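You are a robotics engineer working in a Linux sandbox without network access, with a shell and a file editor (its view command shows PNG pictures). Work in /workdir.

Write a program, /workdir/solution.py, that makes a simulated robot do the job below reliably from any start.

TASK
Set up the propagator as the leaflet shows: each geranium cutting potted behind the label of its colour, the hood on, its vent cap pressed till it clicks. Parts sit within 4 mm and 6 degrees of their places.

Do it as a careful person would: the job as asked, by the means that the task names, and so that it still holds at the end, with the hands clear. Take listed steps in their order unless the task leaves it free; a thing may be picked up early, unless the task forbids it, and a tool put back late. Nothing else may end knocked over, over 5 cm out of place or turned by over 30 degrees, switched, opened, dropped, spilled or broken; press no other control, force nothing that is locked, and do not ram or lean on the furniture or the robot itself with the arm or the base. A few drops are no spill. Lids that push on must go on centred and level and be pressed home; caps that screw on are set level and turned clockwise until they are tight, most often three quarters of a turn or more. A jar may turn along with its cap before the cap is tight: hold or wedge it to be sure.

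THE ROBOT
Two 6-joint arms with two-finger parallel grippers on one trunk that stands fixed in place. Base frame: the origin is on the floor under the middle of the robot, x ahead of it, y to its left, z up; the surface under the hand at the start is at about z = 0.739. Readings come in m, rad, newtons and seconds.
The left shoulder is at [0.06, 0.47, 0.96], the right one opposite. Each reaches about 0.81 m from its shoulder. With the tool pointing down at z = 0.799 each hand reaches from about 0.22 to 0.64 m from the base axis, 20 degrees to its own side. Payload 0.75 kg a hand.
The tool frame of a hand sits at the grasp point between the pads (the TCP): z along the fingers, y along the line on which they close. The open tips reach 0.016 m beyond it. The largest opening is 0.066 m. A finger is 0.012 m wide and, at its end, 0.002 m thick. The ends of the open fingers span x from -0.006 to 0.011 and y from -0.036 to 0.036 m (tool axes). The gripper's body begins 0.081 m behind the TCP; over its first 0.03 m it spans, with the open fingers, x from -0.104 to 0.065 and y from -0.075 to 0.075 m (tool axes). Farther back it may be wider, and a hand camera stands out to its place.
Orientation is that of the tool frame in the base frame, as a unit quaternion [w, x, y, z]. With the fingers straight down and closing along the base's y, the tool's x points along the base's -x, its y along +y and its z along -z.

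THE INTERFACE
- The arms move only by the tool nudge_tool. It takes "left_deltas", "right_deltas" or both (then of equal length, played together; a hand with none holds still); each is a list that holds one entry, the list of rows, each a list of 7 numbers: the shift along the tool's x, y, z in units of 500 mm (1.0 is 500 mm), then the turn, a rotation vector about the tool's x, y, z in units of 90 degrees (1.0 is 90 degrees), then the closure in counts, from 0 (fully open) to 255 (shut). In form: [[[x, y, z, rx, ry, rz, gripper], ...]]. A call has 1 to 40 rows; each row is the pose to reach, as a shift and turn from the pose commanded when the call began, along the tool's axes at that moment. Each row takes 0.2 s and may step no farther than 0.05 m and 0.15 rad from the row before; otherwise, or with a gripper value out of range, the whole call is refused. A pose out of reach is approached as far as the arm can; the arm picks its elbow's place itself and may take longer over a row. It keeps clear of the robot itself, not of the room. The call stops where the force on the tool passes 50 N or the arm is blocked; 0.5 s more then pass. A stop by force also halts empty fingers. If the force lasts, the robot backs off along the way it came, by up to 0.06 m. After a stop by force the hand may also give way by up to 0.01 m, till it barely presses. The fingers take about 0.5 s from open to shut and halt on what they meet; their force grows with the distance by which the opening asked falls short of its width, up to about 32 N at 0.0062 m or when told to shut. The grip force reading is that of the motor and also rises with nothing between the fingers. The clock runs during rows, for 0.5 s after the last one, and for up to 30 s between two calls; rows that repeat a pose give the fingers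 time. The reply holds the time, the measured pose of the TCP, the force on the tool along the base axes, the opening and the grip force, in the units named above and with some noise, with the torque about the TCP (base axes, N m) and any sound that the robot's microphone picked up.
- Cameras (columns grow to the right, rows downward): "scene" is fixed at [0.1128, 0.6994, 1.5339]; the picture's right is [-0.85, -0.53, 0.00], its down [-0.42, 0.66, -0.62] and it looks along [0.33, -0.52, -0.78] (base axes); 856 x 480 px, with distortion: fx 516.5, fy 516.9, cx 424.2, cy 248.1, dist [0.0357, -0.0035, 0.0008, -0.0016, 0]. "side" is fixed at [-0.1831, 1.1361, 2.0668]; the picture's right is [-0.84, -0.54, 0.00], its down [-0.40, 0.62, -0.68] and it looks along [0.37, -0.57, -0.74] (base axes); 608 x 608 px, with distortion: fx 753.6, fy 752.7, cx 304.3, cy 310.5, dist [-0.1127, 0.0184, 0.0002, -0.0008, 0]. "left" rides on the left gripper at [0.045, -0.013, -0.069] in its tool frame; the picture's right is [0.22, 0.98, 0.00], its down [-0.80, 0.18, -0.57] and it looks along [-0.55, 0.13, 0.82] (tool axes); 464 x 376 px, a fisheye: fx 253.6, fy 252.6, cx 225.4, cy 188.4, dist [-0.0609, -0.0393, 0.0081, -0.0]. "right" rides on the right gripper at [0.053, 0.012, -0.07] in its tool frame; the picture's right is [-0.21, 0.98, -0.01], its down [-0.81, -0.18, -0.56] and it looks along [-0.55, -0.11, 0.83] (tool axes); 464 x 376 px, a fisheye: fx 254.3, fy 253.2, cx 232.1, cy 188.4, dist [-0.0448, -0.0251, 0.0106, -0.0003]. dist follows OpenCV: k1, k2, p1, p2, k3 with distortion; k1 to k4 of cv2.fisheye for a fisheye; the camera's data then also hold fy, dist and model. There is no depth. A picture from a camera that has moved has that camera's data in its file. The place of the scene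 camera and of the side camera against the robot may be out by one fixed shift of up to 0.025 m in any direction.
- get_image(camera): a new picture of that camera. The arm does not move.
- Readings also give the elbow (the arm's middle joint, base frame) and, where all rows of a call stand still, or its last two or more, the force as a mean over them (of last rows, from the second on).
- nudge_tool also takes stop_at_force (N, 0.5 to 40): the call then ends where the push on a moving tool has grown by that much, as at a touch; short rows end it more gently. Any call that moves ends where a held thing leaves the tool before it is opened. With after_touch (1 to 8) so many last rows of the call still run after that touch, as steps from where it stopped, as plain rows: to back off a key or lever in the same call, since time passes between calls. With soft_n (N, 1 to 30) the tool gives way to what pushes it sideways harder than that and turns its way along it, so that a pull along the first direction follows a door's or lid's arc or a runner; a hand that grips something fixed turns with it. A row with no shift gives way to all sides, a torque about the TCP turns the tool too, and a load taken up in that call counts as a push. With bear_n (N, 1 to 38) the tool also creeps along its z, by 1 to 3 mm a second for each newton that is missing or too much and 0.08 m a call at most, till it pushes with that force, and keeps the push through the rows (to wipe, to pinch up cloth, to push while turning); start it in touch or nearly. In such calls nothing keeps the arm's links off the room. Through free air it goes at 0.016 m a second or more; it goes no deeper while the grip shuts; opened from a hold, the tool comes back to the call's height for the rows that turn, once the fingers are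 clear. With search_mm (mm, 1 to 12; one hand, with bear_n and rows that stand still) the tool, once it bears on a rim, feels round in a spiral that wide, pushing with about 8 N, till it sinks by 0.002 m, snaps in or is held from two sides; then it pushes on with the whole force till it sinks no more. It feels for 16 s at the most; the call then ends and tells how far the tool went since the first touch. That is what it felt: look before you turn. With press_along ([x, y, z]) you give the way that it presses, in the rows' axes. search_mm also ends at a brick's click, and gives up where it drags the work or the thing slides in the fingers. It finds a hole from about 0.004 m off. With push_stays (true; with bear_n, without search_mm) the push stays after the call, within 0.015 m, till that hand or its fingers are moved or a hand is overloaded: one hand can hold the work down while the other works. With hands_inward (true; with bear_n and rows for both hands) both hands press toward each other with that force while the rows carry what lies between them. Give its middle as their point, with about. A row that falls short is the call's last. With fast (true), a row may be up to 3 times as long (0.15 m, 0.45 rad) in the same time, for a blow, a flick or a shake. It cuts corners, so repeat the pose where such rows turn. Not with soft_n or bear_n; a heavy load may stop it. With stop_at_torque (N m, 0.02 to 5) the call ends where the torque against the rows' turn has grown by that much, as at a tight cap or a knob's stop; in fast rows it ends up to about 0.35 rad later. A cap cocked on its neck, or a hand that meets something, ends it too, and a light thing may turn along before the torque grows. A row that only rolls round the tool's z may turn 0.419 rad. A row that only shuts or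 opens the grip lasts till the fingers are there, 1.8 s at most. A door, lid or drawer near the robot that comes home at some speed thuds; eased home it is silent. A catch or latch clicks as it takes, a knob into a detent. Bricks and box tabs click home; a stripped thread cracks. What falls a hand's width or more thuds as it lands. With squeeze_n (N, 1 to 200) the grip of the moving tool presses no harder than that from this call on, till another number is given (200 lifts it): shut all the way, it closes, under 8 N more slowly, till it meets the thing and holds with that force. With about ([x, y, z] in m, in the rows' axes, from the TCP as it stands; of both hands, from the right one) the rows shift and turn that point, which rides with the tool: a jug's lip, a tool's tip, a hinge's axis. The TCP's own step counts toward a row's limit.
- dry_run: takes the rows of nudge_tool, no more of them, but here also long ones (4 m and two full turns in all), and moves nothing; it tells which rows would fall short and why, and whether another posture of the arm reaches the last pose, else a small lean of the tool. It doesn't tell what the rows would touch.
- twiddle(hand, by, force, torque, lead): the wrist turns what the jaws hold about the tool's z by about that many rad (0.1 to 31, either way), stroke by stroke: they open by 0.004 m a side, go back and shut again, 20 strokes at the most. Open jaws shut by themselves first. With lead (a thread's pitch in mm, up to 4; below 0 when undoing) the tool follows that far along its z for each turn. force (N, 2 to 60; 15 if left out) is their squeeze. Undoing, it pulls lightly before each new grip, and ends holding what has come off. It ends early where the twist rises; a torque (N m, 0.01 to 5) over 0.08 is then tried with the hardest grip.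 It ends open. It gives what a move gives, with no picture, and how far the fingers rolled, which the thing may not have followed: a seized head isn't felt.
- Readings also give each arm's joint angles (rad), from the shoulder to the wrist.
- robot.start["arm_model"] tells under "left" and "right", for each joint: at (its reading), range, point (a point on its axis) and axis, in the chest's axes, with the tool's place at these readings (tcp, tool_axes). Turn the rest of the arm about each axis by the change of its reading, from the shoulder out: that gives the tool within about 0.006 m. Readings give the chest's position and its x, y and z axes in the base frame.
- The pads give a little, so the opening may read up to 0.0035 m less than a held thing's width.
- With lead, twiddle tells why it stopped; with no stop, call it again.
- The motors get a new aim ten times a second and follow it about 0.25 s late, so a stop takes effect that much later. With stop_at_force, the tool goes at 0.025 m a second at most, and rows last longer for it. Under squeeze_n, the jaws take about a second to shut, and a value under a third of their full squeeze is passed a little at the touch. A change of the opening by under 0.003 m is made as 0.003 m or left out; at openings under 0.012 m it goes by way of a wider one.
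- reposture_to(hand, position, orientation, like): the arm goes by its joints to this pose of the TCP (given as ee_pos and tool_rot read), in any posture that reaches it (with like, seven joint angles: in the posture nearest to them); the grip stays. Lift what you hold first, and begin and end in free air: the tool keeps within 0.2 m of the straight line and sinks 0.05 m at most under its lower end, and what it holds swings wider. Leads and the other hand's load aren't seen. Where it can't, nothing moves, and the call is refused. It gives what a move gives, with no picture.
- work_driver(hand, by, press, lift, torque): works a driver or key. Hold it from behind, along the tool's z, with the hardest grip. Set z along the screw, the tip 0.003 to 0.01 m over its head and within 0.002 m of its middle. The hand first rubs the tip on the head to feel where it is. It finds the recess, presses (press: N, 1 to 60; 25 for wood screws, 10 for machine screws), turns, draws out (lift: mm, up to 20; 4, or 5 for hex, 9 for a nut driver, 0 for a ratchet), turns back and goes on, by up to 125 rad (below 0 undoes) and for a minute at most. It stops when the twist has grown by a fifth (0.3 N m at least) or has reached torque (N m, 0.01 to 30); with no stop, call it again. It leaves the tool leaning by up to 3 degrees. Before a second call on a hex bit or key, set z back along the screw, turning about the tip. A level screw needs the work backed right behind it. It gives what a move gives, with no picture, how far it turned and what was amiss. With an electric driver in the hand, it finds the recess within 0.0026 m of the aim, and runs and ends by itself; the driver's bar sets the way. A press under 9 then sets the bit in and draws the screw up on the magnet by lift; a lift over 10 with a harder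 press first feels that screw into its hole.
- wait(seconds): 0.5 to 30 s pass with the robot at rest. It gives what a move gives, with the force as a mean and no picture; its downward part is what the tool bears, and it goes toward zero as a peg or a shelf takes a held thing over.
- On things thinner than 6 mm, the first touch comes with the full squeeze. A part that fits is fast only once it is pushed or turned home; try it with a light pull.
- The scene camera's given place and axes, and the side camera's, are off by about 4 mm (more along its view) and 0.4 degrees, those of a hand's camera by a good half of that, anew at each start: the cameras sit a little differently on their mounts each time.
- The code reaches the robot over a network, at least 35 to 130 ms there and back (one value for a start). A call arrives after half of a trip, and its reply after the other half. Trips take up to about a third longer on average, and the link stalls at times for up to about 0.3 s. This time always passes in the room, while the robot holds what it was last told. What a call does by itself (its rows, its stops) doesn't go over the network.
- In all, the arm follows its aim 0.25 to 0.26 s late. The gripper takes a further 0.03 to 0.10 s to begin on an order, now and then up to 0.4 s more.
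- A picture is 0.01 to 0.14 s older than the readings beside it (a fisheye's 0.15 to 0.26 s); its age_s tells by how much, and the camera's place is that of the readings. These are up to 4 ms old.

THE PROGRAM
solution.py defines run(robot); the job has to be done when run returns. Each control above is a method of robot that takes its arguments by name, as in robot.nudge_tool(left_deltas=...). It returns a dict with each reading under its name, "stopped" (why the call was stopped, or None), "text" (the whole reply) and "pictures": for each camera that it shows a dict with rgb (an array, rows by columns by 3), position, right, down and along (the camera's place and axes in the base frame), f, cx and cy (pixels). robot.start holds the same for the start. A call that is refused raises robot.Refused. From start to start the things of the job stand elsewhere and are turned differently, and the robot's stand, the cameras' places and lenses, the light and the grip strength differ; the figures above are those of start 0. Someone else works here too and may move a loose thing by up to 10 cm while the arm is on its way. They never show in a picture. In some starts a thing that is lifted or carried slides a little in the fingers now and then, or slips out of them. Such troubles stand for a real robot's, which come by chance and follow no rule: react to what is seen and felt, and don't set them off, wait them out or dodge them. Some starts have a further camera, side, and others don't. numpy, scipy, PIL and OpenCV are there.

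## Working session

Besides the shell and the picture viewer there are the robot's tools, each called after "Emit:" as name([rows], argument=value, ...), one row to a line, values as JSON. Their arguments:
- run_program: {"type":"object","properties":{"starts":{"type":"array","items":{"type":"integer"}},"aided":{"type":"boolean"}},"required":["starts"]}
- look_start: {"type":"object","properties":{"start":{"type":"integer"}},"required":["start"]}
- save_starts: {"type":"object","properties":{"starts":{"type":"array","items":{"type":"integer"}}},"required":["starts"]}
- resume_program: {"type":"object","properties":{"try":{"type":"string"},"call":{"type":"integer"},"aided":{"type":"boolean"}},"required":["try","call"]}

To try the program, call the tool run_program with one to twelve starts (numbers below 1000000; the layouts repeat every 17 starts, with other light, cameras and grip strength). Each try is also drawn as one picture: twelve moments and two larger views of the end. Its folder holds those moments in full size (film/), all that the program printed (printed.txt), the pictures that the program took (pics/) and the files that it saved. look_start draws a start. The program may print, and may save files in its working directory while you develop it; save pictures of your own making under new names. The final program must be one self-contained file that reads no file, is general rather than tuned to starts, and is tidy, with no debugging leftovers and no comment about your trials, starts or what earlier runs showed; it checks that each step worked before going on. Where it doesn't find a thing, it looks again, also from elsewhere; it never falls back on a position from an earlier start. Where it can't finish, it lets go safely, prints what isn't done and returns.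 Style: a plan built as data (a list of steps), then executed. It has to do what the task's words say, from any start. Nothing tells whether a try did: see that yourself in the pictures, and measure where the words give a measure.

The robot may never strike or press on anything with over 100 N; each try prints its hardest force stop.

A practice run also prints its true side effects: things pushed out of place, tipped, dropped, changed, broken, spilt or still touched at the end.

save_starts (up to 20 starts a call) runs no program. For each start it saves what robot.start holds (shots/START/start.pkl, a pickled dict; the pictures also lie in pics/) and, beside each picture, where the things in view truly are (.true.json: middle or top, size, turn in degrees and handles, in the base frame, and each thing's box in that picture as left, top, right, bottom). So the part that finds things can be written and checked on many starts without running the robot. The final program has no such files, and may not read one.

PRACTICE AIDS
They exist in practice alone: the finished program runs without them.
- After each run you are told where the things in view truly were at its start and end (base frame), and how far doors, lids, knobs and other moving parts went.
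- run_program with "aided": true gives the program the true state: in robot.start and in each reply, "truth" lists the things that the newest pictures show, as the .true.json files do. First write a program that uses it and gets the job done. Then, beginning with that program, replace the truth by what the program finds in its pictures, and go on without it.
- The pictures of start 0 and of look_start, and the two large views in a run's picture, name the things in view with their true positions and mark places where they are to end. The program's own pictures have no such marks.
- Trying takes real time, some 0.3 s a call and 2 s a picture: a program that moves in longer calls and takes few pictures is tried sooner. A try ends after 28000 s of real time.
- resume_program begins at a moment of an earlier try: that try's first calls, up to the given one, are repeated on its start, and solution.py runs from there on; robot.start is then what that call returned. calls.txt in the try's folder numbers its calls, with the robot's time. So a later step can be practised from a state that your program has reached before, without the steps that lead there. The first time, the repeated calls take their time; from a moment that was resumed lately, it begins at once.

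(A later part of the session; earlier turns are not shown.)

View /workdir/runs/066_start270/film.png

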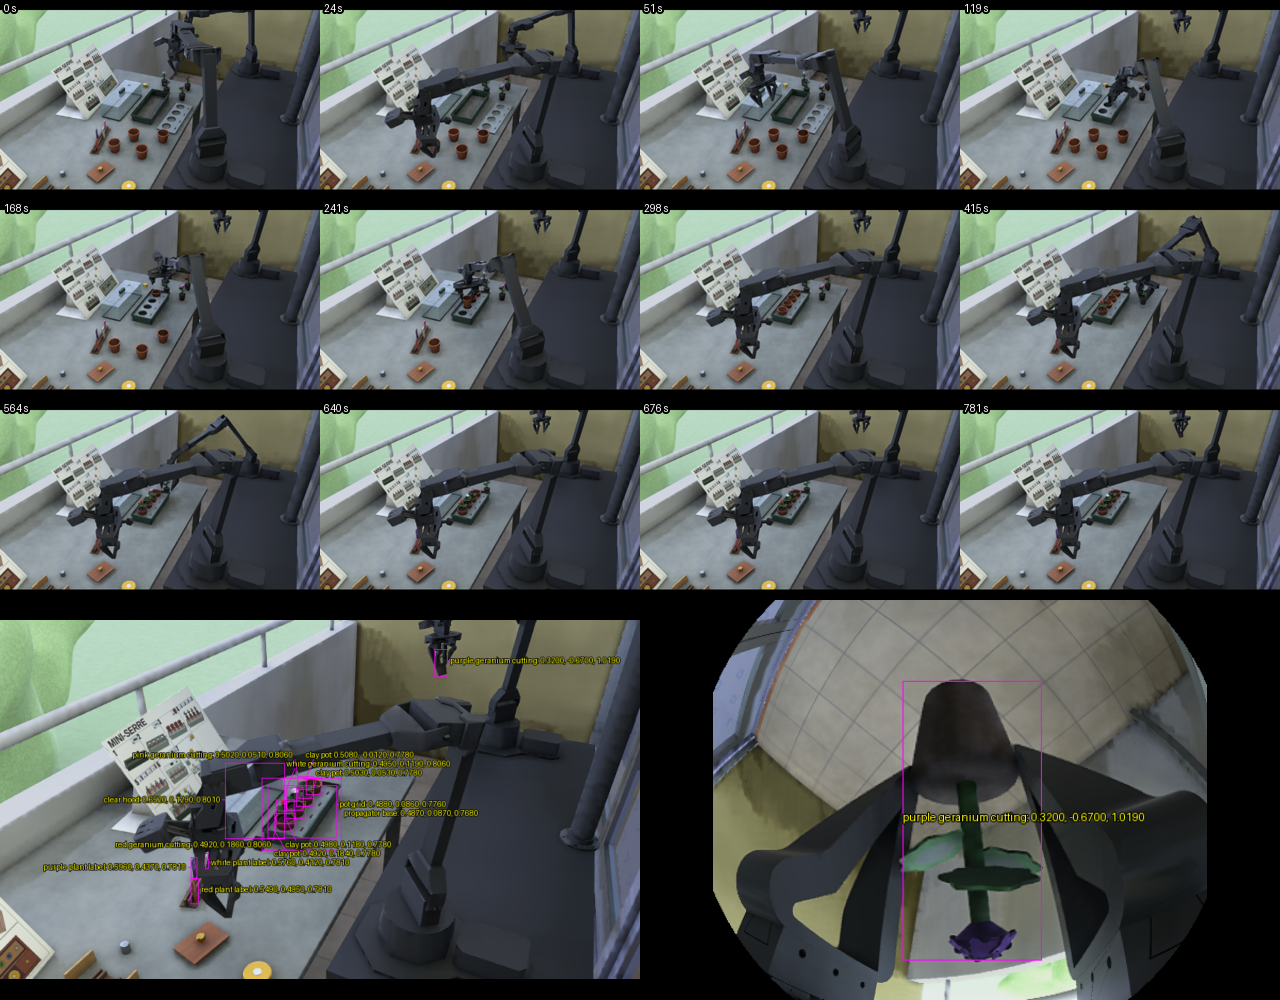

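```bash
cd /workdir && cat src/75_worker.py
```

```text
# ---------------------------------------------------------------- taking and seating parts

CORNERS = np.array([(1, 1, 1), (-1, -1, 1), (1, -1, 1), (-1, 1, 1)])
BERTH = 2 * MM  # by which a label is kept off the rack's rail: a jolt to the rack would topple the others
SLOT_MOUTH = 28  # mm above a label's seat
FRONT_WALL = pose((0, -0.056, 0), rotation(X * 25 * DEG))  # its place on the grid, and the slant of a view of it
PRESSES = (8, 14, 20, 26, 32, 38)


class Insertion:
    """One try at bringing a held part into its seat, with a corner leading."""

    def __init__(self, hold, facing, attempt):
        self.arm, self.seat, self.facing = hold.arm, hold.seat, facing
        self.part = part = hold.arm.held
        self.kind = kind = part.kind
        self.axes = turn(Z * heading(inverse(part.pose) @ self.arm.tool.pose) * (kind.turns == ROUND))
        self.extent = np.r_[part.foot()[:, :2].max(0), 0]
        corners = sorted(CORNERS, key=self._strain)
        is_two_way = kind is LABEL and self._strain(corners[-1]) < -0.12  # then one try undoes the other's swivel
        self.leading = corners[-attempt % (4 if is_two_way else 2)]
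        self.trim = np.zeros(3)  # a correction made by the whole arm
        self.sway = np.zeros(3)  # one made by the wrist alone: a shoulder that turned back would lift the part off

    def _goal(self, corner, height, along=0.0, across=0.0, cant_along=0.0, cant_across=0.0):
        world, tip = self.part.world, corner * self.extent
        cant = rotation(np.cross(Z, corner * (cant_along, cant_across, 0)) * DEG)
        place = corner * (along, across, height) * MM * world.size
        return self.seat.pose(world) @ self.facing @ self.axes @ pose(place + tip, cant) @ pose(-tip) @ self.axes.T

    def _strain(self, corner):
        return -self.arm.leeway(self.arm.tool_for(self._goal(corner, *self.kind.way_in[0])))

    def _tool_at(self, stage):
        goal = self._goal(self.leading, *stage)
        tool = pose(self.trim) @ self.arm.tool_for(goal)
        wrist = moved(tool, -Z * HAND)
        reach = goal[:3, 3] - wrist
        return pose(wrist, rotation(arc(reach, reach + self.sway))) @ pose(-wrist) @ tool

    def _move(self, speed, *stages):
        self.arm.follow([self._tool_at(stage) for stage in stages], speed, touching=True)

    def _miss(self, stage):
        return moved((self.part.pose - self._goal(self.leading, *stage)) @ self.axes, self.leading * self.extent)

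    def _steer(self, stage):
        if self.kind.probes:
            self.sway[:2] = np.clip(self.sway - 0.8 * self._miss(stage), -8 * MM, 8 * MM)[:2]

    def _over_mouth(self):
        return moved(inverse(self._goal(self.leading, SLOT_MOUTH)) @ self.part.pose, self.part.foot())[:, 2].min()

    def _correct_depth(self, excess):
        """Touch shows the part lower than thought: it is off along the line of sight, where the camera can't tell."""
        sight = unit(self.part.pose[:3, 3] - self.arm.camera().pose[:3, 3])
        shift = sight * max(-2 * MM, excess) / max(0.6, -sight[2])
        self.part.local = pose(shift @ self.arm.tool.pose[:3, :3]) @ self.part.local

    def line_up(self, look):
        """Come down to the first stage, again and again until the part stops where it should."""
        hover = self.kind.way_in[0]
        for gain in (0.7, 0.5, 0.4):
            self._move(GENTLE, (hover[0] + 14, *hover[1:]), hover)
            self.trim -= gain * self._miss(hover)
            if self.kind in (LABEL, CAP):
                look()
            if np.abs(self._miss(hover) @ (self.part.pose @ self.axes)[:3, :2]).max() < self.kind.play * MM:
                break

    def feel_for_slot(self):
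        """Rub the leading corner over the surface until it sinks."""
        heights = []
        for stage in self.kind.probes:
            self._move(CREEP, self.kind.probes[0])
            heights.append(self._over_mouth())
            if heights[-1] < max(-5 * MM, np.median(heights) - 2.7 * MM):
                break
            self._steer(stage)
        if len(heights) > 2:
            self._correct_depth(np.median(heights))

    def sweep(self):
        deepest = self.trim[2] - self.kind.play * MM
        for stage in self.kind.way_in[1:]:
            self._move(CREEP, stage)
            self._steer(stage)
            self.trim[2] = max(deepest, self.trim[2] - 0.7 * self._miss(stage)[2])

    def lower(self):
        """Go straight down to where the part is let go. False if it is held up."""
        kind, level = self.kind, self.kind.way_in[-1][0]
        release = kind.release
        if kind is CUTTING:  # the corner of a tilted finger must not open inside the pot's rim
            release += 5 * math.sin(lean(self.arm.tool.pose))
        for height in np.linspace(level, release, math.ceil((level - release) / 10) + 1)[1:]:
            if kind.probes and self._over_mouth() > -2 * MM:
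                return False
            self._move(GENTLE, (height,))
            self._steer((height,))
            if self.seat.height_of(self.part) > (height * self.part.world.size + kind.slack) * MM:
                if kind.probes:
                    self._correct_depth(self._over_mouth())
                return False
        return True


class Worker:
    def __init__(self, world):
        self.world = world
        self.lookout = Lookout(world)
        self.hold = self.origin = self.source = None

    def take(self, part, hold):
        """Grip a part and lift it, unless it turns out to have moved."""
        world, arm = self.world, hold.arm
        aside = world.off_groove(part)
        berth = unit(aside) * BERTH * (np.linalg.norm(aside) > 6 * MM)

        def short_of_it(distance):
            tool = part.pose @ hold.tipping @ hold.tool
            sunk = world.table.pose[2, 3] - 2 * MM - lowest(hand_parts(tool, 0))
            return pose(berth + Z * max(0.0, sunk)) @ tool @ pose(-Z * distance * MM)

        def has_moved(doubt):
            before = part.middle
            self.lookout.check(world.picture(arm.side), part, doubt)
            return np.linalg.norm(part.middle - before) > (4 + 3 * doubt) * MM

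        world.make_room(arm)
        arm.open_to(WIDEST)
        arm.travel(arm.facing(part.middle, short_of_it(0), 0.22))
        if has_moved(4):
            return
        arm.open_to(hold.grip.opening * MM)
        arm.travel(short_of_it(60))
        if has_moved(1):
            return
        arm.follow([short_of_it(22)])
        if has_moved(1):
            return
        for _ in range(3):
            for distance in (9, 0):
                arm.follow([short_of_it(distance)], GENTLE)
            if gap_between(arm.tool.pose, short_of_it(0))[0] < 3 * MM:
                break
        arm.shut(part.kind.squeeze)
        if not -5 < arm.gap / MM - hold.grip.width * world.size < 3 or arm.gap < 0.7 * MM:
            part.lose()
            raise Trouble(f"the fingers missed the {part.name}")
        shortfall = (inverse(arm.tool.pose) @ part.pose @ hold.tipping @ hold.tool)[:3, 3] * [1, 0, 1]
        self.hold, arm.held = hold, part
        for each in world.arms.values():
            each.clicked = False
        self.source = part.parent, part.pose
        self.origin = Seat(world.table, inverse(world.table.pose) @ part.pose)
        part.put(arm.tool, pose(shortfall) @ inverse(hold.tool), np.zeros(6))
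        slide = choose_slide(world, arm)
        if len(slide) > 1:
            self.origin.local = slide[-1] @ inverse(slide[0]) @ self.origin.local
            arm.follow(slide, GENTLE, touching=True)
        arm.follow([pose(3 * berth + Z * height) @ slide[-1] for height in (0.01, 0.04)], GENTLE)
        self.watch(3)

    def watch(self, doubt, target=None):
        """Look at the held part, and at what is to take it."""
        part = self.hold.arm.held
        picture = self.world.picture(self.hold.arm.side)
        if target:
            self.lookout.check(picture, target.root(), doubt)
        if part.kind is LABEL:  # it is seen edge on, and a wide search would match it to any straight line
            part.doubt(0.1, 0.2)
            self.world.fit(picture, [part], WELL_SEEN)
        elif part.kind is not CUTTING:
            part.doubt(doubt / 2, doubt)
            self.world.track(picture, part)

    def sight_label(self, facing):
        """See how the label sits in the fingers: before the base's dark wall, where even a white one stands out."""
        arm, wall = self.hold.arm, self.world.parts["grid"].pose @ FRONT_WALL
        tool = arm.tool_for(wall @ facing)
        back = unit((tool @ arm.lens - wall)[:3, 3])
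        arm.follow([pose(0.075 * np.r_[back[:2] / max(0.5, back[2]), 1]) @ tool])
        self.world.track_swivel(self.world.picture(arm.side), arm.held)

    def insert(self, facing, attempt):
        """Lower the held part into its seat along its way in. True if it went home."""
        insertion = Insertion(self.hold, facing, attempt)
        insertion.line_up(lambda: self.watch(0.15, self.hold.seat.parent))
        insertion.feel_for_slot()
        insertion.sweep()
        return insertion.lower()

    def is_over(self, seat):
        distance, angle = gap_between(self.hold.arm.held.pose, seat.pose(self.world))
        return distance < 0.05 and angle < 0.3

    def deliver(self):
        world, hold = self.world, self.hold
        arm, part, seat = hold.arm, hold.arm.held, hold.seat
        obstacles = world.obstacles(part, seat.parent)

        def drawbacks(facing):
            tool = arm.tool_for(raised(seat.pose(world), part.kind.release * MM) @ facing)
            return awkwardness(arm, tool, hold.grip.parting * MM, obstacles), -arm.leeway(tool)

        def above(height):
            return arm.tool_for(raised(seat.pose(world), height * MM) @ facing)

        def outlook():
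            tool = above(part.kind.way_in[0][0] + 30)
            if gap_between(tool, arm.within_reach(tool))[0] > 0.02:
                hold.seat = self.origin
                raise Trouble(f"the {part.name} has to be taken anew to reach its place")
            return tool

        facing = np.eye(4) if seat is self.origin else min(part.turns(), key=drawbacks)
        world.make_room(arm)
        if seat.parent is world.table:
            if not self.is_over(seat):
                arm.travel(above(25))
            self.watch(1)
            for height in (8, -1):
                arm.follow([above(height)], GENTLE, touching=height < 0)
        else:
            arm.travel(outlook())
            for attempt in range(6):
                if part.kind is LABEL:
                    self.sight_label(facing)
                    arm.follow([outlook()])
                self.watch(3 if attempt else 2, seat.parent)
                if self.insert(facing, attempt):
                    break
                if part.kind is HOOD and attempt == 2:  # it works loose in the fingers: rest it on the lip
                    break
                arm.follow([raised(arm.tool.pose, 0.02), outlook()])
            else:
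                seat.parent.root().lose()
                raise Trouble(f"the {part.name} doesn't go into its place")
        part.lay(seat.parent, seat.pose(world) @ facing)
        self.hold = arm.held = None
        arm.let_go(hold.grip.parting * MM)
        part.doubt(3, 3)
        self.lookout.confirm(arm, [part])

    def is_seated(self, part, seat):
        if part.parent is not seat.parent or not part.root().parent:
            return False
        off = inverse(seat.pose(self.world)) @ part.pose
        blur = 3 if part.kind is LABEL else 1  # pictures place it poorly, but only its slot lets it sink so far
        return seat.height_of(part) < 4 * MM and max(math.hypot(*off[:2, 3]) / MM / 4, lean(off) / DEG / 6) < blur

    def survey(self):
        self.lookout.first_survey()
        return True

    def seat(self, part, seat):
        if not self.hold and not self.is_seated(part, seat):
            hold = choose_route(self.world, part, seat)
            if not hold.arm:
                part.lose()
                raise Trouble(f"no hand can get at the {part.name}")
            self.take(part, hold)
        if self.hold:
            self.deliver()
        return self.is_seated(part, seat)

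    def stage(self, part, seat, foreseen):
        """Bring a part to a handier place if other parts, once seated, would stand in the way."""
        if not self.hold:
            if abs(heading(inverse(seat.pose(self.world)) @ part.pose)) > 90 * DEG:  # turning it round can wait
                seat = Seat(seat.parent, seat.local @ turn(Z * math.pi))
            hold = choose_route(self.world, part, seat, DETOUR / 5, foreseen)
            if not hold.arm or hold.seat is seat:
                return True
            self.take(part, hold)
        if not self.hold:
            return False
        self.deliver()
        return True

    def inspect(self, part):
        """Look once more at a part and its riders. What isn't seen there is lost, for the next steps to mend."""
        arm = min(self.world.arms.values(), key=lambda each: np.linalg.norm(each.shoulder[:3, 3] - part.middle))
        self.world.make_room(arm)
        arm.travel(arm.view(part.middle, distance=0.25))
        for each in part.family():
            each.doubt(2, 1)
        with contextlib.suppress(Trouble):
            self.lookout.confirm(arm, part.family())
        return True

    def press(self, part):
        """Press on the middle of a part with the shut fingertips, harder and harder until it clicks."""
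        world = self.world

        def over(height, yaw, pitch):
            return hand_pose(moved(part.model, Z * part.shape.corners[:, 2].max()) + Z * height * MM, yaw, pitch)

        obstacles = world.obstacles(part)
        arm, *attitude = min(itertools.product(world.arms.values(), np.arange(0, 360, 15) * DEG, PITCHES),
                             key=lambda way: awkwardness(way[0], over(0, *way[1:]), 0, obstacles))
        world.make_room(arm)
        arm.open_to(WIDEST)
        arm.travel(over(40, *attitude))
        part.doubt(1, 2)
        self.lookout.check(world.picture(arm.side), part.root(), 1)
        arm.shut(32)
        for height in (15, 3):
            arm.follow([over(height, *attitude)], GENTLE)
        arm.press_down(PRESSES)
        arm.travel(over(60, *attitude))
        arm.open_to(WIDEST)
        part.doubt(3, 3)
        self.lookout.confirm(arm, [part])
        return any(each.clicked for each in world.arms.values())

    def put_back(self):
        self.hold.seat = self.origin
        self.deliver()

    def withdraw(self):
        if self.hold:
            self.put_back()
        for arm in self.world.arms.values():
            arm.park()
        return True

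    def write_off(self):
        """The held part has slipped out. If that was over a place that takes it, it is likeliest to lie there."""
        part, seat = self.hold.arm.held, self.hold.seat
        for parent, place in (self.source, (seat.parent, seat.pose(self.world))):
            if parent in self.world.known() and np.linalg.norm((place - part.pose)[:2, 3]) < 0.02:
                part.lay(parent, place)
                break
        part.lose()
        self.hold.arm.held = self.hold = None

    def recover(self):
        """Free the hands of what they no longer hold or couldn't lift, and look for what has gone astray."""
        if self.hold and self.hold.arm.settled_gap() / MM < max(0.7, self.hold.grip.width - 15):
            self.write_off()
        if self.hold and self.is_over(self.origin):
            self.put_back()
        for arm in self.world.arms.values():
            if not arm.held:
                arm.open_to(WIDEST)
        self.lookout.find_again()
```

```bash
cd /workdir && sed -n '318,372p' runs/066_start270/calls.txt | cut -c1-220; cat src/50_arm.py
```

```text
318 575.2 s get_image
319 578.1 s nudge_tool
320 578.1 s get_image
321 581.0 s nudge_tool
322 581.0 s get_image
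323 585.0 s nudge_tool
324 585.0 s get_image
325 586.3 s nudge_tool
326 588.4 s nudge_tool
327 588.5 s get_image
328 590.3 s nudge_tool
329 590.3 s get_image
330 591.9 s nudge_tool
331 593.3 s nudge_tool
332 598.1 s nudge_tool
333 599.1 s nudge_tool
334 603.7 s nudge_tool
335 604.7 s nudge_tool
336 604.7 s get_image
337 604.8 s get_image
338 609.4 s nudge_tool
339 610.2 s nudge_tool
340 610.2 s get_image
341 613.0 s nudge_tool
342 613.1 s get_image
343 615.9 s nudge_tool
344 616.0 s get_image
345 620.0 s nudge_tool
346 620.1 s get_image
347 621.5 s nudge_tool
348 623.4 s nudge_tool
349 623.5 s get_image
350 625.3 s nudge_tool
351 625.3 s get_image
352 627.0 s nudge_tool
353 628.5 s nudge_tool
354 633.5 s nudge_tool
355 634.5 s nudge_tool
356 639.0 s nudge_tool
357 640.2 s nudge_tool
358 640.3 s get_image
359 640.4 s get_image
360 645.1 s nudge_tool
361 645.8 s nudge_tool
362 646.0 s get_image
363 648.8 s nudge_tool
364 648.9 s get_image
365 651.7 s nudge_tool
366 651.7 s get_image
367 656.4 s nudge_tool
368 656.4 s get_image
369 657.8 s nudge_tool
370 659.8 s nudge_tool
371 659.8 s get_image
372 661.6 s nudge_tool
# ---------------------------------------------------------------- the arms

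UPPER_ARM, FOREARM, HAND = np.array([0.05955, 0, 0.3]), 0.3, 0.1997
JOINT_RANGE = np.array([[-3.0, -1.0, 0.36, -2.9, 0.2, -3.0], [3.0, 1.21, 2.9, 2.9, 2.17, 3.0]])
FINGERTIP = np.array([4.1, 0, 15.85]) * MM
WIDEST = 66 * MM
NEAREST = 0.14  # that the tool may come to the shoulder's upright axis
ROW_TIME, TURN_RATE = 0.2, 0.65
BRISK, STEADY, GENTLE, CREEP = 0.2, 0.07, 0.025, 0.005
CLICK = re.compile("heard:.*(click|snap)")

FINGERS = {side: finger_shape(side) for side in (-1, 1)}
HAND_SHAPE = Shape(0, [box("hand", (-35, 40), (-75, 75), (-150, -81)), box("hand", (-106, -30), (-30, 30), (-150, -81)),
                       box("hand", (30, 68), (-32, 32), (-115, -62)), box("hand", (-35, 35), (-45, 45), (-235, -150))])
LINK_SHAPES = (Shape(0, [box("hand", (-30, 85), (-55, 55), (-60, 335))]),
               Shape(0, [box("hand", (-30, 30), (-50, 50), (0, 310))]))


def links_of(joints):
    """Poses of upper arm, forearm and tool, seen from the shoulder."""
    upper = turn(Z * joints[0]) @ turn(Y * joints[1])
    fore = upper @ pose(UPPER_ARM, rotation(Y * joints[2]))
    wrist = fore @ pose(Z * FOREARM, rotation(Z * joints[3]) @ rotation(Y * joints[4]))
    return upper, fore, wrist @ pose(Z * HAND, rotation(Z * joints[5]))


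def joints_of(tool):
    """Joint angles, elbow up, for a tool pose seen from the shoulder. Out of reach, the arm is stretched."""
    wrist = tool[:3, 3] - tool[:3, 2] * HAND
    upper, crook = np.linalg.norm(UPPER_ARM), math.atan2(UPPER_ARM[0], UPPER_ARM[2])
    bend = math.acos(np.clip((wrist @ wrist - upper ** 2 - FOREARM ** 2) / (2 * upper * FOREARM), -1, 1))
    swing = math.atan2(wrist[1], wrist[0])
    lift = (math.atan2(math.hypot(*wrist[:2]), wrist[2]) - crook
            - math.atan2(FOREARM * math.sin(bend), upper + FOREARM * math.cos(bend)))
    rest = (rotation(Z * swing) @ rotation(Y * (lift + bend + crook))).T @ tool[:3, :3]
    return np.array([swing, lift, bend + crook, math.atan2(rest[1, 2], rest[0, 2]), lean(rest),
                     math.atan2(rest[2, 1], -rest[2, 0])])


def hand_pose(fingertip, yaw, pitch=0.0):
    """The tool with its fingertips at a point: pointing down, tilted by pitch toward the direction yaw."""
    return pose(fingertip, rotation(Z * yaw) @ rotation(Y * (math.pi - pitch))) @ pose(-FINGERTIP)


def in_mm(frame):
    return frame @ np.diag([MM, MM, MM, 1])


def hand_parts(tool, gap):
    return [(HAND_SHAPE, in_mm(tool))] + [(FINGERS[side], in_mm(tool @ pose(Y * side * gap / 2))) for side in FINGERS]


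class Trouble(Exception):
    """A step went wrong in a way that calls for a fresh look."""


class Arm:
    """Moves a hand to true poses: it allows for the believed calibration and for the lag of its soft joints."""

    def __init__(self, world, robot, side):
        self.world, self.robot, self.side = world, robot, side
        self.belief = belief = world.belief
        start = robot.start
        self.outward = 1 if side == "left" else -1
        self.shoulder = pose(np.add(start["chest position"], start["arm_model"][side]["point"][1]))
        self.stand = belief.add(spread([6, 6, 1], 0.2))
        self.offsets = belief.add(np.array([0.8, 0.5, 0.5, 3, 2.5, 3.5]) * DEG)
        self.jitter = belief.add(np.zeros(6))
        self.mount = belief.add(spread([1.8, 1.8, 3], 0.25))
        self.closure, self.held, self.clicked = 0, None, False
        self._read(start)
        self._lose_command()
        self.lag = np.zeros((2, 6))
        self.direction = np.zeros(6)
        self.aim = self.joints

        self.lens = inverse(self.command) @ Picture(side, start["pictures"][side]).told
        self.tool = Frame(belief, np.r_[self.stand, self.offsets, self.jitter],
                          lambda state: self._links(state, self.joints)[2])
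        self.fingers = [Thing(world, f"{side} finger", FINGERS[way], scaled=False) for way in FINGERS]

    def _read(self, reply):
        mirror = np.array([-1, 1, 1, -1, 1, -1]) if self.side == "left" else 1
        self.joints = np.delete(reply[f"{self.side}_joint angles"], 2) * mirror
        self.gap = reply[f"{self.side}_finger_gap"]
        self.forget_jitter()
        return reply

    def forget_jitter(self):
        self.belief.reset(self.jitter, np.full(6, 0.0008))

    def _links(self, state, joints):
        shoulder = self.shoulder @ twist(state[self.stand])
        return [shoulder @ link for link in links_of(joints + state[self.offsets] + state[self.jitter])]

    def camera(self):
        joints = self.joints
        return Frame(self.belief, np.r_[self.tool.index, self.mount],
                     lambda state: self._links(state, joints)[2] @ self.lens @ twist(state[self.mount]))

    def fingers_in(self, picture):
        """The fingers, placed as they were when the hand's camera took a picture."""
        tool = Frame(self.belief, picture.camera.index,
                     lambda state: picture.camera.at(state) @ inverse(self.lens @ twist(state[self.mount])))
        for finger, way in zip(self.fingers, FINGERS):
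            finger.put(tool, pose(Y * way * self.gap / 2), spread([0, 0.1, 0], 0))
        return self.fingers

    def screens(self, camera):
        """The arm's parts that can hide things from a camera."""
        *links, tool = self._links(self.belief.mean, self.joints)
        parts = [*zip(LINK_SHAPES, map(in_mm, links)), *hand_parts(tool, self.gap)]
        return parts[-2:] if camera == self.side else parts

    def tool_for(self, goal):
        """The tool pose that brings the held part to a goal."""
        return goal @ inverse(self.held.pose) @ self.tool.pose

    def joints_for(self, tool):
        state = self.belief.mean
        return joints_of(inverse(self.shoulder @ twist(state[self.stand])) @ tool) - state[self.offsets]

    def leeway(self, tool):
        """How far, in rad, the joints stay from their limits at this pose: negative where it is out of reach."""
        joints = self.joints_for(tool)
        return min((joints - JOINT_RANGE[0]).min(), (JOINT_RANGE[1] - joints).min())

    def overhang(self, tool):
        """How far out from the shoulder the arm's weight lies: the mean of elbow, wrist and tool."""
        _, fore, hand = links_of(self.joints_for(tool))
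        return sum(math.hypot(*point[:2]) for point in (fore[:3, 3], moved(fore, Z * FOREARM), hand[:3, 3])) / 3

    def within_reach(self, tool):
        """The pose, drawn in as far as the arm's length requires, or pushed out to clear the trunk."""
        offset = (self.shoulder[:3, 3] - tool[:3, 3]) * [1, 1, 0]
        tool = pose(unit(offset) * min(0.0, np.linalg.norm(offset) - NEAREST)) @ tool
        for _ in range(100):
            joints = self.joints_for(tool)
            if joints[2] > JOINT_RANGE[0, 2] and joints[1] < JOINT_RANGE[1, 1]:
                break
            tool = pose(unit(offset) * 3 * MM) @ tool
        return tool

    def _command_for(self, joints):
        """The pose to ask for so that the joints, which sag and rub, come to rest at these angles."""
        self.direction = np.clip(self.direction + (joints - self.aim) / 0.0015, -1, 1)
        self.aim = joints
        heft = self.held.kind.heft if self.held else 0.0
        lever = np.linalg.norm(moved(links_of(joints)[1], Z * FOREARM)[:2]) * (1 + heft)
        sag = np.array([0, -4 - 45 * lever, -7 - 14 * heft, 0, 0, 0]) / 1000
        friction = np.array([2.5, 6 + 23 * lever, 4, 2, 2, 2.5]) / 1000
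        learnt = self.lag.mean(0) + self.direction * (self.lag[1] - self.lag[0]) / 2
        asked = joints + sag + friction * self.direction + learnt
        return self.shoulder @ links_of(np.clip(asked, JOINT_RANGE[0] - 0.03, JOINT_RANGE[1] + 0.01))[2]

    def _learn(self):
        miss = np.clip(self.aim - self.joints, -0.03, 0.03)
        shares = np.full((2, 6), 0.75)
        shares[int(self.direction[1] < 0), 1] = 0.2
        self.lag = np.clip(self.lag + shares * miss, -0.06, 0.06)
        self.aim = self.aim - 0.75 * miss
        self.command_known &= bool(np.abs(self.lag).max() < 0.045)

    def send(self, commands, closing=0, **options):
        """Play commanded poses, one a row, while the fingers close by so many counts a row."""
        poses = subdivided([self.command, *commands], 0.049, 0.148)
        for first in range(0, len(poses), 20):
            steps = [inverse(self.command) @ each for each in poses[first:first + 20]]
            rows = []
            for step in steps:
                self.closure = min(255, self.closure + closing)
                rows.append(np.r_[step[:3, 3] / 0.5, rotation_vector(step) / (90 * DEG)].tolist() + [self.closure])
            reply = self._read(self.robot.nudge_tool(**{f"{self.side}_deltas": [rows]}, **options))
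            self.command = poses[first + len(steps) - 1]
            self.clicked |= bool(CLICK.search(reply["text"]))
            self.command_known &= "out of reach" not in reply["text"]
            if reply["stopped"]:
                self._lose_command()
                break
        return reply

    def _lose_command(self):
        self.command, self.command_known = self.shoulder @ links_of(self.joints)[2], False

    def _paced(self, path, speed):
        """Joint angles one row apart along a path: easing in and out, and slow where the joints have far to go."""
        path = [self.within_reach(tool) for tool in path[:1] + subdivided(path, 0.015, 0.1)]
        joints = np.array([self.joints_for(tool) for tool in path])
        steps = np.c_[list(map(gap_between, path, path[1:])), abs(np.diff(joints[:, 1:3], axis=0))]
        rates = speed, min(TURN_RATE, 20 * speed), 1.5 * speed + 0.03, 3 * speed + 0.06
        clock = np.cumsum([0, *(steps / rates).max(1) + 1e-6])
        strides = np.ones(math.ceil(clock[-1] / ROW_TIME) + 1)
        strides[[0, -1]] = 0.6, 0.4
        places = np.interp(np.cumsum(strides) / strides.sum() * clock[-1], clock, np.arange(len(path))) - 1e-9
        return [self.joints_for(blend(path[int(place)], path[int(place) + 1], place % 1)) for place in places]

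    def follow(self, path, speed=STEADY, touching=False):
        """Move the tool along true poses. In free air, what it falls short by is allowed for from then on."""
        commands = [self._command_for(joints) for joints in self._paced([self.tool.pose, *path], speed)]
        reply = self.send(commands + commands[-1:])
        if reply["stopped"]:
            raise Trouble(f"the {self.side} arm was stopped: {reply['stopped']}")
        if not touching:
            self._learn()

    def travel(self, goal):
        """Rise above everything on the table, swing over and come down to the goal."""
        if self.held or not self.command_known:
            self.follow([self._aloft(self.tool.pose)])
        if not self.command_known:
            self._renew_command()
        self.follow([*self._swing(goal), goal], self.held.kind.pace if self.held else BRISK)

    def _swing(self, goal):
        """Poses aloft that lead over a goal: evenly in the joints, and with the hand kept level if they allow it."""
        ends = [self.joints_for(self.within_reach(self._aloft(tool))) for tool in (self.tool.pose, goal)]
        even = [self._links(self.belief.mean, joints)[2] for joints in np.clip(np.linspace(*ends, 13), *JOINT_RANGE)]
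        ups = np.linspace(even[0][2, :3], even[-1][2, :3], len(even))
        level = [self.within_reach(self._aloft(tool @ turn(arc(up, tool[2, :3])))) for tool, up in zip(even, ups)]
        strides = np.diff([self.joints_for(tool) for tool in level], axis=0)
        return level if min(map(self.leeway, level)) > -0.02 and abs(strides).max() < 0.9 else map(self._aloft, even)

    def _aloft(self, tool):
        parts = hand_parts(tool, self.gap)
        if self.held:
            parts.append((self.held.shape, tool @ inverse(self.tool.pose) @ self.held.model))
        return raised(tool, max(0.0, self.world.ceiling() + 0.01 * bool(self.held) - lowest(parts)))

    def _renew_command(self):
        """After a stop the commanded pose is unknown: set it afresh where the hand is, or else on the next way."""
        position = self.command[:3, 3].tolist()
        x, y, z, w = Rotation.from_matrix(self.command[:3, :3]).as_quat().tolist()
        with contextlib.suppress(self.robot.Refused):
            self._read(self.robot.reposture_to(hand=self.side, position=position, orientation=[w, x, y, z]))
            self.lag[:] = 0
            self.command_known = True

    def view(self, point, swerve=0.0, pitch=0.0, distance=0.3):
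        """A tool pose from which the hand's camera faces a point. swerve turns it from the shoulder's line of sight."""
        x, y, _ = point - self.shoulder[:3, 3]
        return self.facing(point, hand_pose((0, 0, 0), math.atan2(y, x) + swerve, pitch), distance)

    def facing(self, point, tool, distance):
        """The tool pose shifted so that the hand's camera faces a point from that far."""
        return self.within_reach(self._aloft(pose(point - moved(tool @ self.lens, Z * distance)) @ tool))

    def park(self):
        spot = self.shoulder[:3, 3] + [0.25, 0.2 * self.outward, 0.04]
        goal = hand_pose(spot, 30 * DEG * self.outward)
        if self.held:
            goal[:3, :3] = rotation(Z * (0.6 * self.outward - self.joints[0])) @ self.tool.pose[:3, :3]
            goal[:2, 3] += goal[:2, 2] * HAND / 2
        if gap_between(self.tool.pose, goal)[0] > 0.06:
            self.travel(goal)

    def open_to(self, gap):
        closure = round(255 * max(0.0, 1 - gap / WIDEST))
        if closure != self.closure:
            self.closure = closure
            self.send([self.command])

    def let_go(self, gap):
        """Open the fingers and draw them back. Should they catch inside a rim, they are first lifted out of it."""
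        held_gap = self.gap
        self.open_to(gap)
        if self.gap < gap - 5 * MM:
            self.open_to(held_gap + 3 * MM)
            self.follow([raised(self.tool.pose, 0.01)], GENTLE)
            self.open_to(gap)
        self.follow([raised(self.tool.pose @ pose(-Z * 0.04), 0.04)])
        self.open_to(WIDEST)

    def shut(self, squeeze):
        self.send([self.command] * ((255 - self.closure) // 15 + 3), closing=15, squeeze_n=squeeze)

    def settled_gap(self):
        """The opening once the fingers have had time to close."""
        self.send([self.command] * 4)
        return self.gap

    def press_down(self, forces):
        """Push on what lies under the fingertips, harder and harder until it clicks, and ease off again."""
        start = moved(self.tool.pose, FINGERTIP)

        def recentred(rise):
            drift = (moved(self.tool.pose, FINGERTIP) - start) * [1, 1, 0]
            return [pose((Z * rise - drift) * share) @ self.command for share in (0.25, 0.5, 0.75, 1)]

        for force in forces:
            commands = recentred(0)
            self.send(commands + commands[-1:] * 8, bear_n=force, press_along=(-self.tool.pose[2, :3]).tolist())
            if self.clicked:
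                break
        for _ in range(15):
            if moved(self.tool.pose, FINGERTIP)[2] < start[2] + 0.015:
                self.send(recentred(0.012))
        self._lose_command()
```

```bash
cd /workdir && cat src/55_scene.py src/70_handling.py; cat m2.py | head -30
```

```text
# ---------------------------------------------------------------- the table and what is on it

TABLE_HEIGHT = 0.739
LEAFLET_ORDER = ("red", "white", "pink", "purple")  # from the robot's left to its right
WELL_SEEN = 0.5
ROUND = 24


@dataclass(frozen=True)
class Grip:
    """Where the pads hold a thing (mm), the hand's yaw against it (degrees), and gaps between the pads (mm)."""
    point: tuple
    yaw: float
    width: float
    opening: float
    parting: float
    drawback: float = 0.0


@dataclass(frozen=True, eq=False)
class Kind:
    """How a kind of part is handled. Heights are mm above its seat.

    A stage of the way in tells where the leading corner is: its height, how far it is past its place along and
    across the part (mm), and by how many degrees it leads along and across."""
    turns: int  # how many turns about its upright axis leave it the same
    grips: tuple = ()
    squeeze: float = 0.0
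    pace: float = 0.15  # m/s at which it is carried
    heft: float = 0.0  # the load that it adds at the shoulder, as a share of the arm's own
    overhang: float = math.inf  # of the arm, up to which the shoulder is sure to lift it
    way_in: tuple = ()
    probes: tuple = ()  # stages that follow the first one until the corner sinks into its slot
    release: float = 0.0
    play: float = 2.0  # how far off it may be at the first stage
    slack: float = 4.5  # how far it may lag on its way down
    visibility: float = WELL_SEEN  # the least share of its edges that a picture shows
    tumbles: tuple = ()  # tilts in which it comes to rest when it falls over


BASE = Kind(2, visibility=0.4)
RACK = Kind(2, visibility=0.4)
GRID = Kind(1, tuple(Grip((0, POT_ROW, 5.5), yaw, 20, 36, 30) for yaw in (90, -90)), squeeze=25,
            way_in=((16, -3, -3, 1.7, 5), (7.5, -3, -3, 1.7, 5), (7.5, 2.5, -3, 1.7, 5), (7.5, 1.7, -3, 0, 5),
                    (7.5, 1, 3, 0, 5), (6.5, 0.5, 1.7, 0, 0)),
            play=1.5, visibility=0.75)
POT = Kind(ROUND, (Grip((0, 0, 47), 0, 56, 66, 64),), squeeze=12, way_in=((33,),), release=2, tumbles=(78, 180))
CUTTING = Kind(ROUND, (Grip((0, 0, 36), 0, 38, 62, 58),), squeeze=6, way_in=((52,),), release=22,
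               visibility=0.4, tumbles=(83,))
LABEL = Kind(2, (Grip((0, 0, 54), 0, 3, 22, 10), Grip((0, 0, 54), 90, 18, 32, 26, drawback=20)), squeeze=30,
             way_in=((34, -2.5, 0, 13), (20, 1, 0, 13), (20, 1, 0, 12), (19.5, 1, 0, 9), (18, 0.5)),
             probes=tuple((21, -2, across, 13)
                          for across in (0, 0, 0, 0, -0.8, 0.8, 0.8, -0.8, -1.5, -1.5, 1.5, 1.5, 0)),
             release=2, slack=10, visibility=0.4, tumbles=(90,))
HOOD = Kind(1, tuple(Grip((0, 0, 107), yaw + skew, 49, 64, 60, abs(skew))
                     for skew in (0, -16, 16) for yaw in (90, -90)),
            squeeze=32, pace=0.06, heft=0.5, overhang=0.475,
            way_in=((11, -6, -6, 2, 5), (3, -6, -6, 2, 5), (3, 5.5, -6, 2, 5), (0.5, 3.5, -6, 0, 5),
                    (0.5, 2, 4.5, 0, 5), (0.5, 1, 3)),
            play=3, visibility=0.3)
CAP = Kind(ROUND, (Grip((0, 0, 13), 0, 31, 48, 42),), squeeze=25,
           way_in=((9, -3.5, 0, 12), (1.5, -3.5, 0, 12), (1.5, 3, 0, 12), (1, 2)),
           release=-1, play=0.9, visibility=0.3, tumbles=(46, 180))


class Part(Thing):
    def __init__(self, world, name, shape, kind):
        super().__init__(world, name, shape)
        self.kind = kind
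        self.last_parent = self.last_pose = None

    def lose(self):
        if self.root().parent:
            for part in self.family():
                part.last_pose = part.pose
        self.last_parent, self.parent = self.parent or self.last_parent, None

    def foot(self):
        return self.shape.corners[self.shape.corners[:, 2] < 1] * MM * self.world.size

    def turns(self):
        return [turn(Z * angle) for angle in np.linspace(0, 2 * math.pi, self.kind.turns, endpoint=False)]

    def rest(self, tilt=0, height=0):
        """The part's pose, at the nominal size, when it rests with that tilt on a level so many mm over the table."""
        tilted = turn(X * tilt * DEG)
        corners = self.shape.solids[0].corners if self.kind is CUTTING else self.shape.corners
        return raised(tilted, (height - moved(tilted, corners)[:, 2].min()) * MM)

    def lay(self, parent, where):
        """Let the part ride on a parent, at a pose given in the base frame."""
        local = inverse(parent.pose) @ where
        local[:3, 3] /= self.world.size if isinstance(parent, Thing) else 1
        self.put(parent, local, np.zeros(6))

    def doubt(self, shift, tilt):
        """Allow that the part has moved on its parent by about so many mm and degrees, in the ways that it can."""
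        if self.parent is self.world.table and not is_upright(self.pose):
            about, freedom = pose(self.middle), [1, 1, 0.3, 0.3, 0.3, 1]
        elif self.parent is self.world.table:
            about, freedom = pose(self.middle), [1, 1, 0.3 * (self.kind is LABEL), 0, 0, 1]
        elif isinstance(self.parent, Thing):
            about, freedom = pose(self.middle), np.ones(6)
        else:
            about, freedom = self.parent.pose @ pose(FINGERTIP), [1, 0.3, 1, 0.6, 1, 0.3]
        step = inverse(self.pose) @ about
        axes = step[:3, :3]
        root = np.block([[axes, np.cross(step[:3, 3], axes.T).T], [0 * axes, axes]]) * spread(shift, tilt) * freedom
        root[5] *= self.kind.turns != ROUND
        self.belief.loosen(self.own, root)

    def family(self):
        """The part and all that rides on it."""
        return [self] + [rider for part in self.world.parts.values() if part.parent is self for rider in part.family()]

    def root(self):
        return self.parent.root() if isinstance(self.parent, Part) else self


class World:
    def __init__(self, robot):
        self.robot = robot
        self.belief = belief = Belief()
        self.size_index = belief.add([0.03], 0.98)[0]
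        height = belief.add([0.012], TABLE_HEIGHT)
        self.table = Frame(belief, height, lambda state: pose(Z * state[height]))
        self.tabletop = np.array([[0, 0, 1]])  # bounds of the area that is known to be table
        self.arms = {side: Arm(self, robot, side) for side in ("left", "right")}
        self.fixed_cameras = {name: self._fixed_camera(Picture(name, data))
                              for name, data in robot.start["pictures"].items() if name not in self.arms}
        colours = sorted(LEAFLET_ORDER, key="white".__eq__)
        kit = [("base", base_shape(), BASE), ("grid", grid_shape(), GRID),
               *((f"{colour} pot", pot_shape(), POT) for colour in colours),
               ("hood", hood_shape(), HOOD), ("rack", rack_shape(), RACK), ("cap", cap_shape(), CAP),
               *((f"{colour} cutting", cutting_shape(colour), CUTTING) for colour in colours),
               *((f"{colour} label", label_shape(colour), LABEL) for colour in colours)]
        self.parts = {name: Part(self, name, shape, kind) for name, shape, kind in kit}

    def _fixed_camera(self, picture):
        error = self.belief.add(spread(13, 0.5))
        return Frame(self.belief, error, lambda state: picture.told @ twist(state[error]))

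    @property
    def size(self):
        return self.belief.mean[self.size_index]

    def known(self):
        return [part for part in self.parts.values() if part.root().parent]

    def standing(self):
        return [part for part in self.known() if all(part is not arm.held for arm in self.arms.values())]

    def obstacles(self, *exempt):
        return [(part.shape, part.model) for part in self.standing() if part not in exempt]

    def ceiling(self):
        """A height that clears everything on the table, also what is out of sight."""
        tops = [moved(model, shape.corners)[:, 2].max() for shape, model in self.obstacles()]
        tallest = 0.16 if self.parts["hood"].parent is self.parts["base"] else 0.115
        return max([self.table.pose[2, 3] + tallest, *tops]) + 0.025

    def off_groove(self, label):
        """The way from the rack's groove to a label that stands on the rack."""
        rack = self.parts["rack"]
        if label.kind is not LABEL or not (rack.parent and label.parent and is_upright(label.pose)):
            return np.zeros(3)
        return rack.pose[:3, 1] * (inverse(rack.pose) @ label.pose)[1, 3]

    def forget_jitter(self):
        for arm in self.arms.values():
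            arm.forget_jitter()

    def make_room(self, arm):
        for other in self.arms.values():
            if other is not arm:
                other.park()

    def picture(self, camera):
        return self.situate(Picture(camera, self.robot.get_image(camera=camera)["pictures"][camera]))

    def situate(self, picture):
        picture.camera = self.fixed_cameras.get(picture.name) or self.arms[picture.name].camera()
        picture.screens = [part for arm in self.arms.values() for part in arm.screens(picture.name)]
        return picture

    def fit(self, picture, things, needed=0.0):
        """Fit things together, leaving out those that the picture doesn't bear out.

        Gives the share of their edges that was found, or None if they aren't in view."""
        fit = Fit(self, picture, things).search().refine()
        if not fit.edges:
            return None
        support = fit.support
        overall = np.average(list(support.values()), weights=[edges.share.sum() for edges in fit.edges.values()])
        if overall >= needed:
            borne_out = [thing for thing in support if support[thing] >= min(WELL_SEEN, needed or 1)]
            if len(borne_out) < len(support):
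                fit.keep(borne_out).refine((2.5, 2))
            if fit.edges:
                fit.accept()
        return overall

    def track(self, picture, part):
        """Follow a part and its riders, searching wider if need be. False if it is gone, None if out of view."""
        for shift, tilt, margin in ((0, 0, 0), (8, 4, 0.1)):
            cov = self.belief.cov.copy()
            part.doubt(shift, tilt)
            needed = part.kind.visibility + margin
            support = self.fit(picture, part.family(), needed)
            if support is None and not shift:
                return None
            if support is not None and support >= needed:
                return True
            self.belief.cov = cov
        return False

    def track_swivel(self, picture, label):
        """A push at its foot swivels a label between the pads: take the angle at which most of its outline shows."""
        self.belief.mean[label.own] /= 2  # what earlier looks got wrong fades away
        label.doubt(1.2, 3)
        local = label.local

        def swivel(angle):
            label.local = pose(FINGERTIP, rotation(Y * angle * DEG)) @ pose(-FINGERTIP) @ local

        def merit(angle):
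            swivel(angle)
            edges = Fit(self, picture, [label]).search().refine().edges.get(label)
            if not edges:
                return -100 - abs(angle)
            clarity = edges.weight / edges.share
            is_foot = (edges.points[:, 2] < 0.1) & (abs(edges.points[:, 1]) < 1)
            return (clarity - 0.25) @ edges.length + 1.5 * clarity[is_foot].sum() - 0.05 * abs(angle)

        swivel(max(range(-24, 25, 4), key=merit))
        if (self.fit(picture, [label], WELL_SEEN) or 0) < WELL_SEEN:
            swivel(0)


# ---------------------------------------------------------------- choosing how to hold and carry a part

PITCHES = np.array([0, 7, -7, 14, -14, 21, -21, 28, -28, 34, 40, 45, 50, 55, 60, 65, 70]) * DEG
TURNING_PITCHES = np.array([90, -90, 45, -45, 35, -35, 55, -55, 70, -70, 110, -110, 130, -130, 20, -20, 180]) * DEG
TIPPINGS = (0, 4, -4)  # degrees by which a standing label may be tipped, to spare the arm its full stretch
PAD_DEPTH = 4 * MM
DETOUR = 10.0
ROOM_BEHIND = 0.03  # how much nearer to the leaflet a part may be slid


@dataclass
class Seat:
    """Where a part is to go: on which parent, and at what pose on it in a kit of the nominal size."""
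    parent: object
    local: np.ndarray

    def pose(self, world):
        scale = world.size if isinstance(self.parent, Part) else 1
        return self.parent.pose @ pose(self.local[:3, 3] * scale, self.local[:3, :3])

    def height_of(self, part):
        """How far the highest point of a part's foot is above the seat."""
        return moved(inverse(self.pose(part.world)) @ part.pose, part.foot())[:, 2].max()


@dataclass
class Hold:
    cost: float
    arm: Arm = None
    grip: Grip = None
    tool: np.ndarray = None  # in the part's frame
    seat: Seat = None
    tipping: np.ndarray = None  # how the closing fingers tip the part about its foot


def awkwardness(arm, tool, gap, obstacles):
    """The cost of a tool pose: tilt, nearness to joint limits and to other things. Infinite if it can't be had."""
    leeway = min(arm.leeway(tool), arm.leeway(raised(tool, 0.06)))
    if leeway < 0.02:
        return math.inf
    parts = hand_parts(tool, gap)
    room = clearance(parts, obstacles)
    body, *fingers = ((lowest([part]) - arm.world.table.pose[2, 3]) / MM for part in parts)
    room = min(room, body)
    if room < 1.5 or min(fingers) < -8:
        return math.inf
    tilt = math.pi - lean(tool)
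    stretch = max(0.0, np.linalg.norm(moved(tool, -Z * HAND) - arm.shoulder[:3, 3]) - 0.5)
    return ((tilt / 0.4) ** 2 + (stretch / 0.035) ** 2 + (max(0.0, 0.25 - leeway) / 0.12) ** 2 + (6 / room) ** 2
            + 0.04 * arm.joints_for(tool)[5] ** 2)


def choose_hold(world, part, start, seat, bound=math.inf, foreseen=()):
    """The easiest way to take a part at a pose and let it go at a seat, if any costs less than a bound."""
    to_come = [(other.shape, place.pose(world) @ inverse(other.pose) @ other.model) for other, place in foreseen]
    around_start = world.obstacles(part, part.parent, *dict(foreseen)) + to_come
    around_goal = world.obstacles(part, seat.parent, *dict(foreseen)) + to_come
    goal = raised(seat.pose(world), part.kind.release * MM * isinstance(seat.parent, Part))
    pitches = PITCHES if is_upright(start) and is_upright(goal) else TURNING_PITCHES
    tippings = TIPPINGS if part.kind is LABEL and is_upright(start) else (0,)
    best = Hold(bound)
    for grip, pitch, arm in itertools.product(part.kind.grips, pitches, world.arms.values()):
        if grip.drawback + 2 * (pitch / 0.4) ** 2 * (pitches is PITCHES) >= best.cost:
            continue
        plain = hand_pose(np.array(grip.point) * MM * world.size, grip.yaw * DEG, pitch) @ pose(Z * PAD_DEPTH)
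        tools = [each @ plain for each in part.turns()]
        leaving = grip.drawback + min(awkwardness(arm, goal @ tool, grip.parting * MM, around_goal) for tool in tools)
        if part.kind is LABEL and pitch < 0:  # a finger would hide its foot from the hand's camera
            leaving += min(4.0, -12 * pitch)
        for tool, angle in itertools.product(tools, tippings) if leaving < best.cost else ():
            tipping = turn(X * angle * DEG)
            strain = max(0.0, arm.overhang(start @ tool) - part.kind.overhang) / 0.003 + 0.75 * abs(angle)
            cost = leaving + strain + awkwardness(arm, start @ tipping @ tool, grip.opening * MM, around_start)
            if cost < best.cost:
                best = Hold(cost, arm, grip, tool, seat, tipping)
    return best


def stopovers(world, part):
    """A few free places on the table where a part can be put down to be taken anew."""
    shoulders = np.array([arm.shoulder[:2, 3] for arm in world.arms.values()])
    spots = np.indices(np.array(MAP_CELLS) // 5).reshape(2, -1).T * 5 * CELL + MAP_CORNER
    reaches = np.linalg.norm(spots[:, None] - shoulders, axis=2)
    rests = [turn(Z * heading(part.pose)) @ part.rest()] * (part.kind is not LABEL)
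    if not is_upright(part.pose) and part.kind.tumbles:
        rests += [turn(Z * yaw * DEG) @ part.rest(part.kind.tumbles[0]) for yaw in range(0, 360, 60)]
    obstacles = world.obstacles(part)

    def is_free(seat, room):
        model = in_mm(seat.pose(world))
        overhang = (moved(model, part.shape.corners)[:, :2] @ world.tabletop[:, :2].T + world.tabletop[:, 2]).max()
        allowed = 0.02 if part.kind is HOOD else -0.015
        return overhang < allowed and clearance([(part.shape, model)], obstacles, room) >= room

    for rest, remoteness, room in itertools.product(rests, (reaches.max(1), *abs(reaches.T - 0.4)), (25, 60)):
        seats = (Seat(world.table, pose([*spot, rest[2, 3] * world.size], rest[:3, :3]))
                 for spot in spots[remoteness.argsort()])
        yield from itertools.islice((seat for seat in seats if is_free(seat, room)), 1)


def choose_route(world, part, seat, detour=DETOUR, foreseen=()):
    """The hold with which a part starts for its seat: directly, or toward a stopover if that is worth the detour."""
    best = choose_hold(world, part, part.pose, seat, foreseen=foreseen)
    bound = best.cost - detour
    for stop in stopovers(world, part) if best.cost > DETOUR + 3 else ():
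        first = choose_hold(world, part, part.pose, stop, bound)
        if first.arm:
            second = choose_hold(world, part, stop.pose(world), seat, bound - first.cost, foreseen)
            if second.arm:
                best, bound = first, first.cost + second.cost
    return best


def choose_slide(world, arm):
    """Tool poses that slide the held part over the table until it can be lifted, as far as there is room."""
    part, tool, obstacles = arm.held, arm.tool.pose, world.obstacles()
    middle, model, base = part.middle, part.model, world.parts["base"]

    def shift(cell):
        return pose(middle + np.r_[cell[:2], 0] * 0.012, rotation(Z * cell[2] * 3 * DEG)) @ pose(-middle)

    def room(cell):
        """All round, toward the leaflet, and toward the base, whose lip would catch a rising rim."""
        load = [(part.shape, shift(cell) @ model)]
        return np.array([clearance(load + hand_parts(shift(cell) @ tool, arm.gap), obstacles, 7),
                         -moved(shift(cell) @ model, part.shape.corners)[:, 0].max(),
                         clearance(load, [(base.shape, base.model)], 18)])

    here = (0, 0, 0)
    needed = room(here) - [0, ROOM_BEHIND, 0]
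    first = best = (arm.overhang(tool), [here])
    frontier, seen = [first], {here}
    while frontier and best[0] > part.kind.overhang:
        overhang, path = heapq.heappop(frontier)
        *can_pass, can_rise = room(path[-1]) >= needed
        if all(can_pass) and overhang < first[0] + 0.015:
            if can_rise:
                best = min(best, (overhang, path))
            for cell in set(itertools.product(*(range(each - 1, each + 2) for each in path[-1]))) - seen:
                seen.add(cell)
                if cell[1] <= 22 and abs(cell[2]) <= 6 and arm.leeway(shift(cell) @ tool) > 0:
                    heapq.heappush(frontier, (arm.overhang(shift(cell) @ tool), path + [cell]))
    return [shift(cell) @ tool for cell in best[1]]


import sys,glob,os,cv2
from mont import mont
run='runs/'+sys.argv[1]; cols=int(sys.argv[2]); sc=float(sys.argv[3])
fs=[glob.glob(f'{run}/pics/%03d_*.png'%int(a))[0] for a in sys.argv[4:]]
mont([cv2.imread(f) for f in fs],cols,scale=sc,labels=[os.path.basename(f)[:-4] for f in fs])
```

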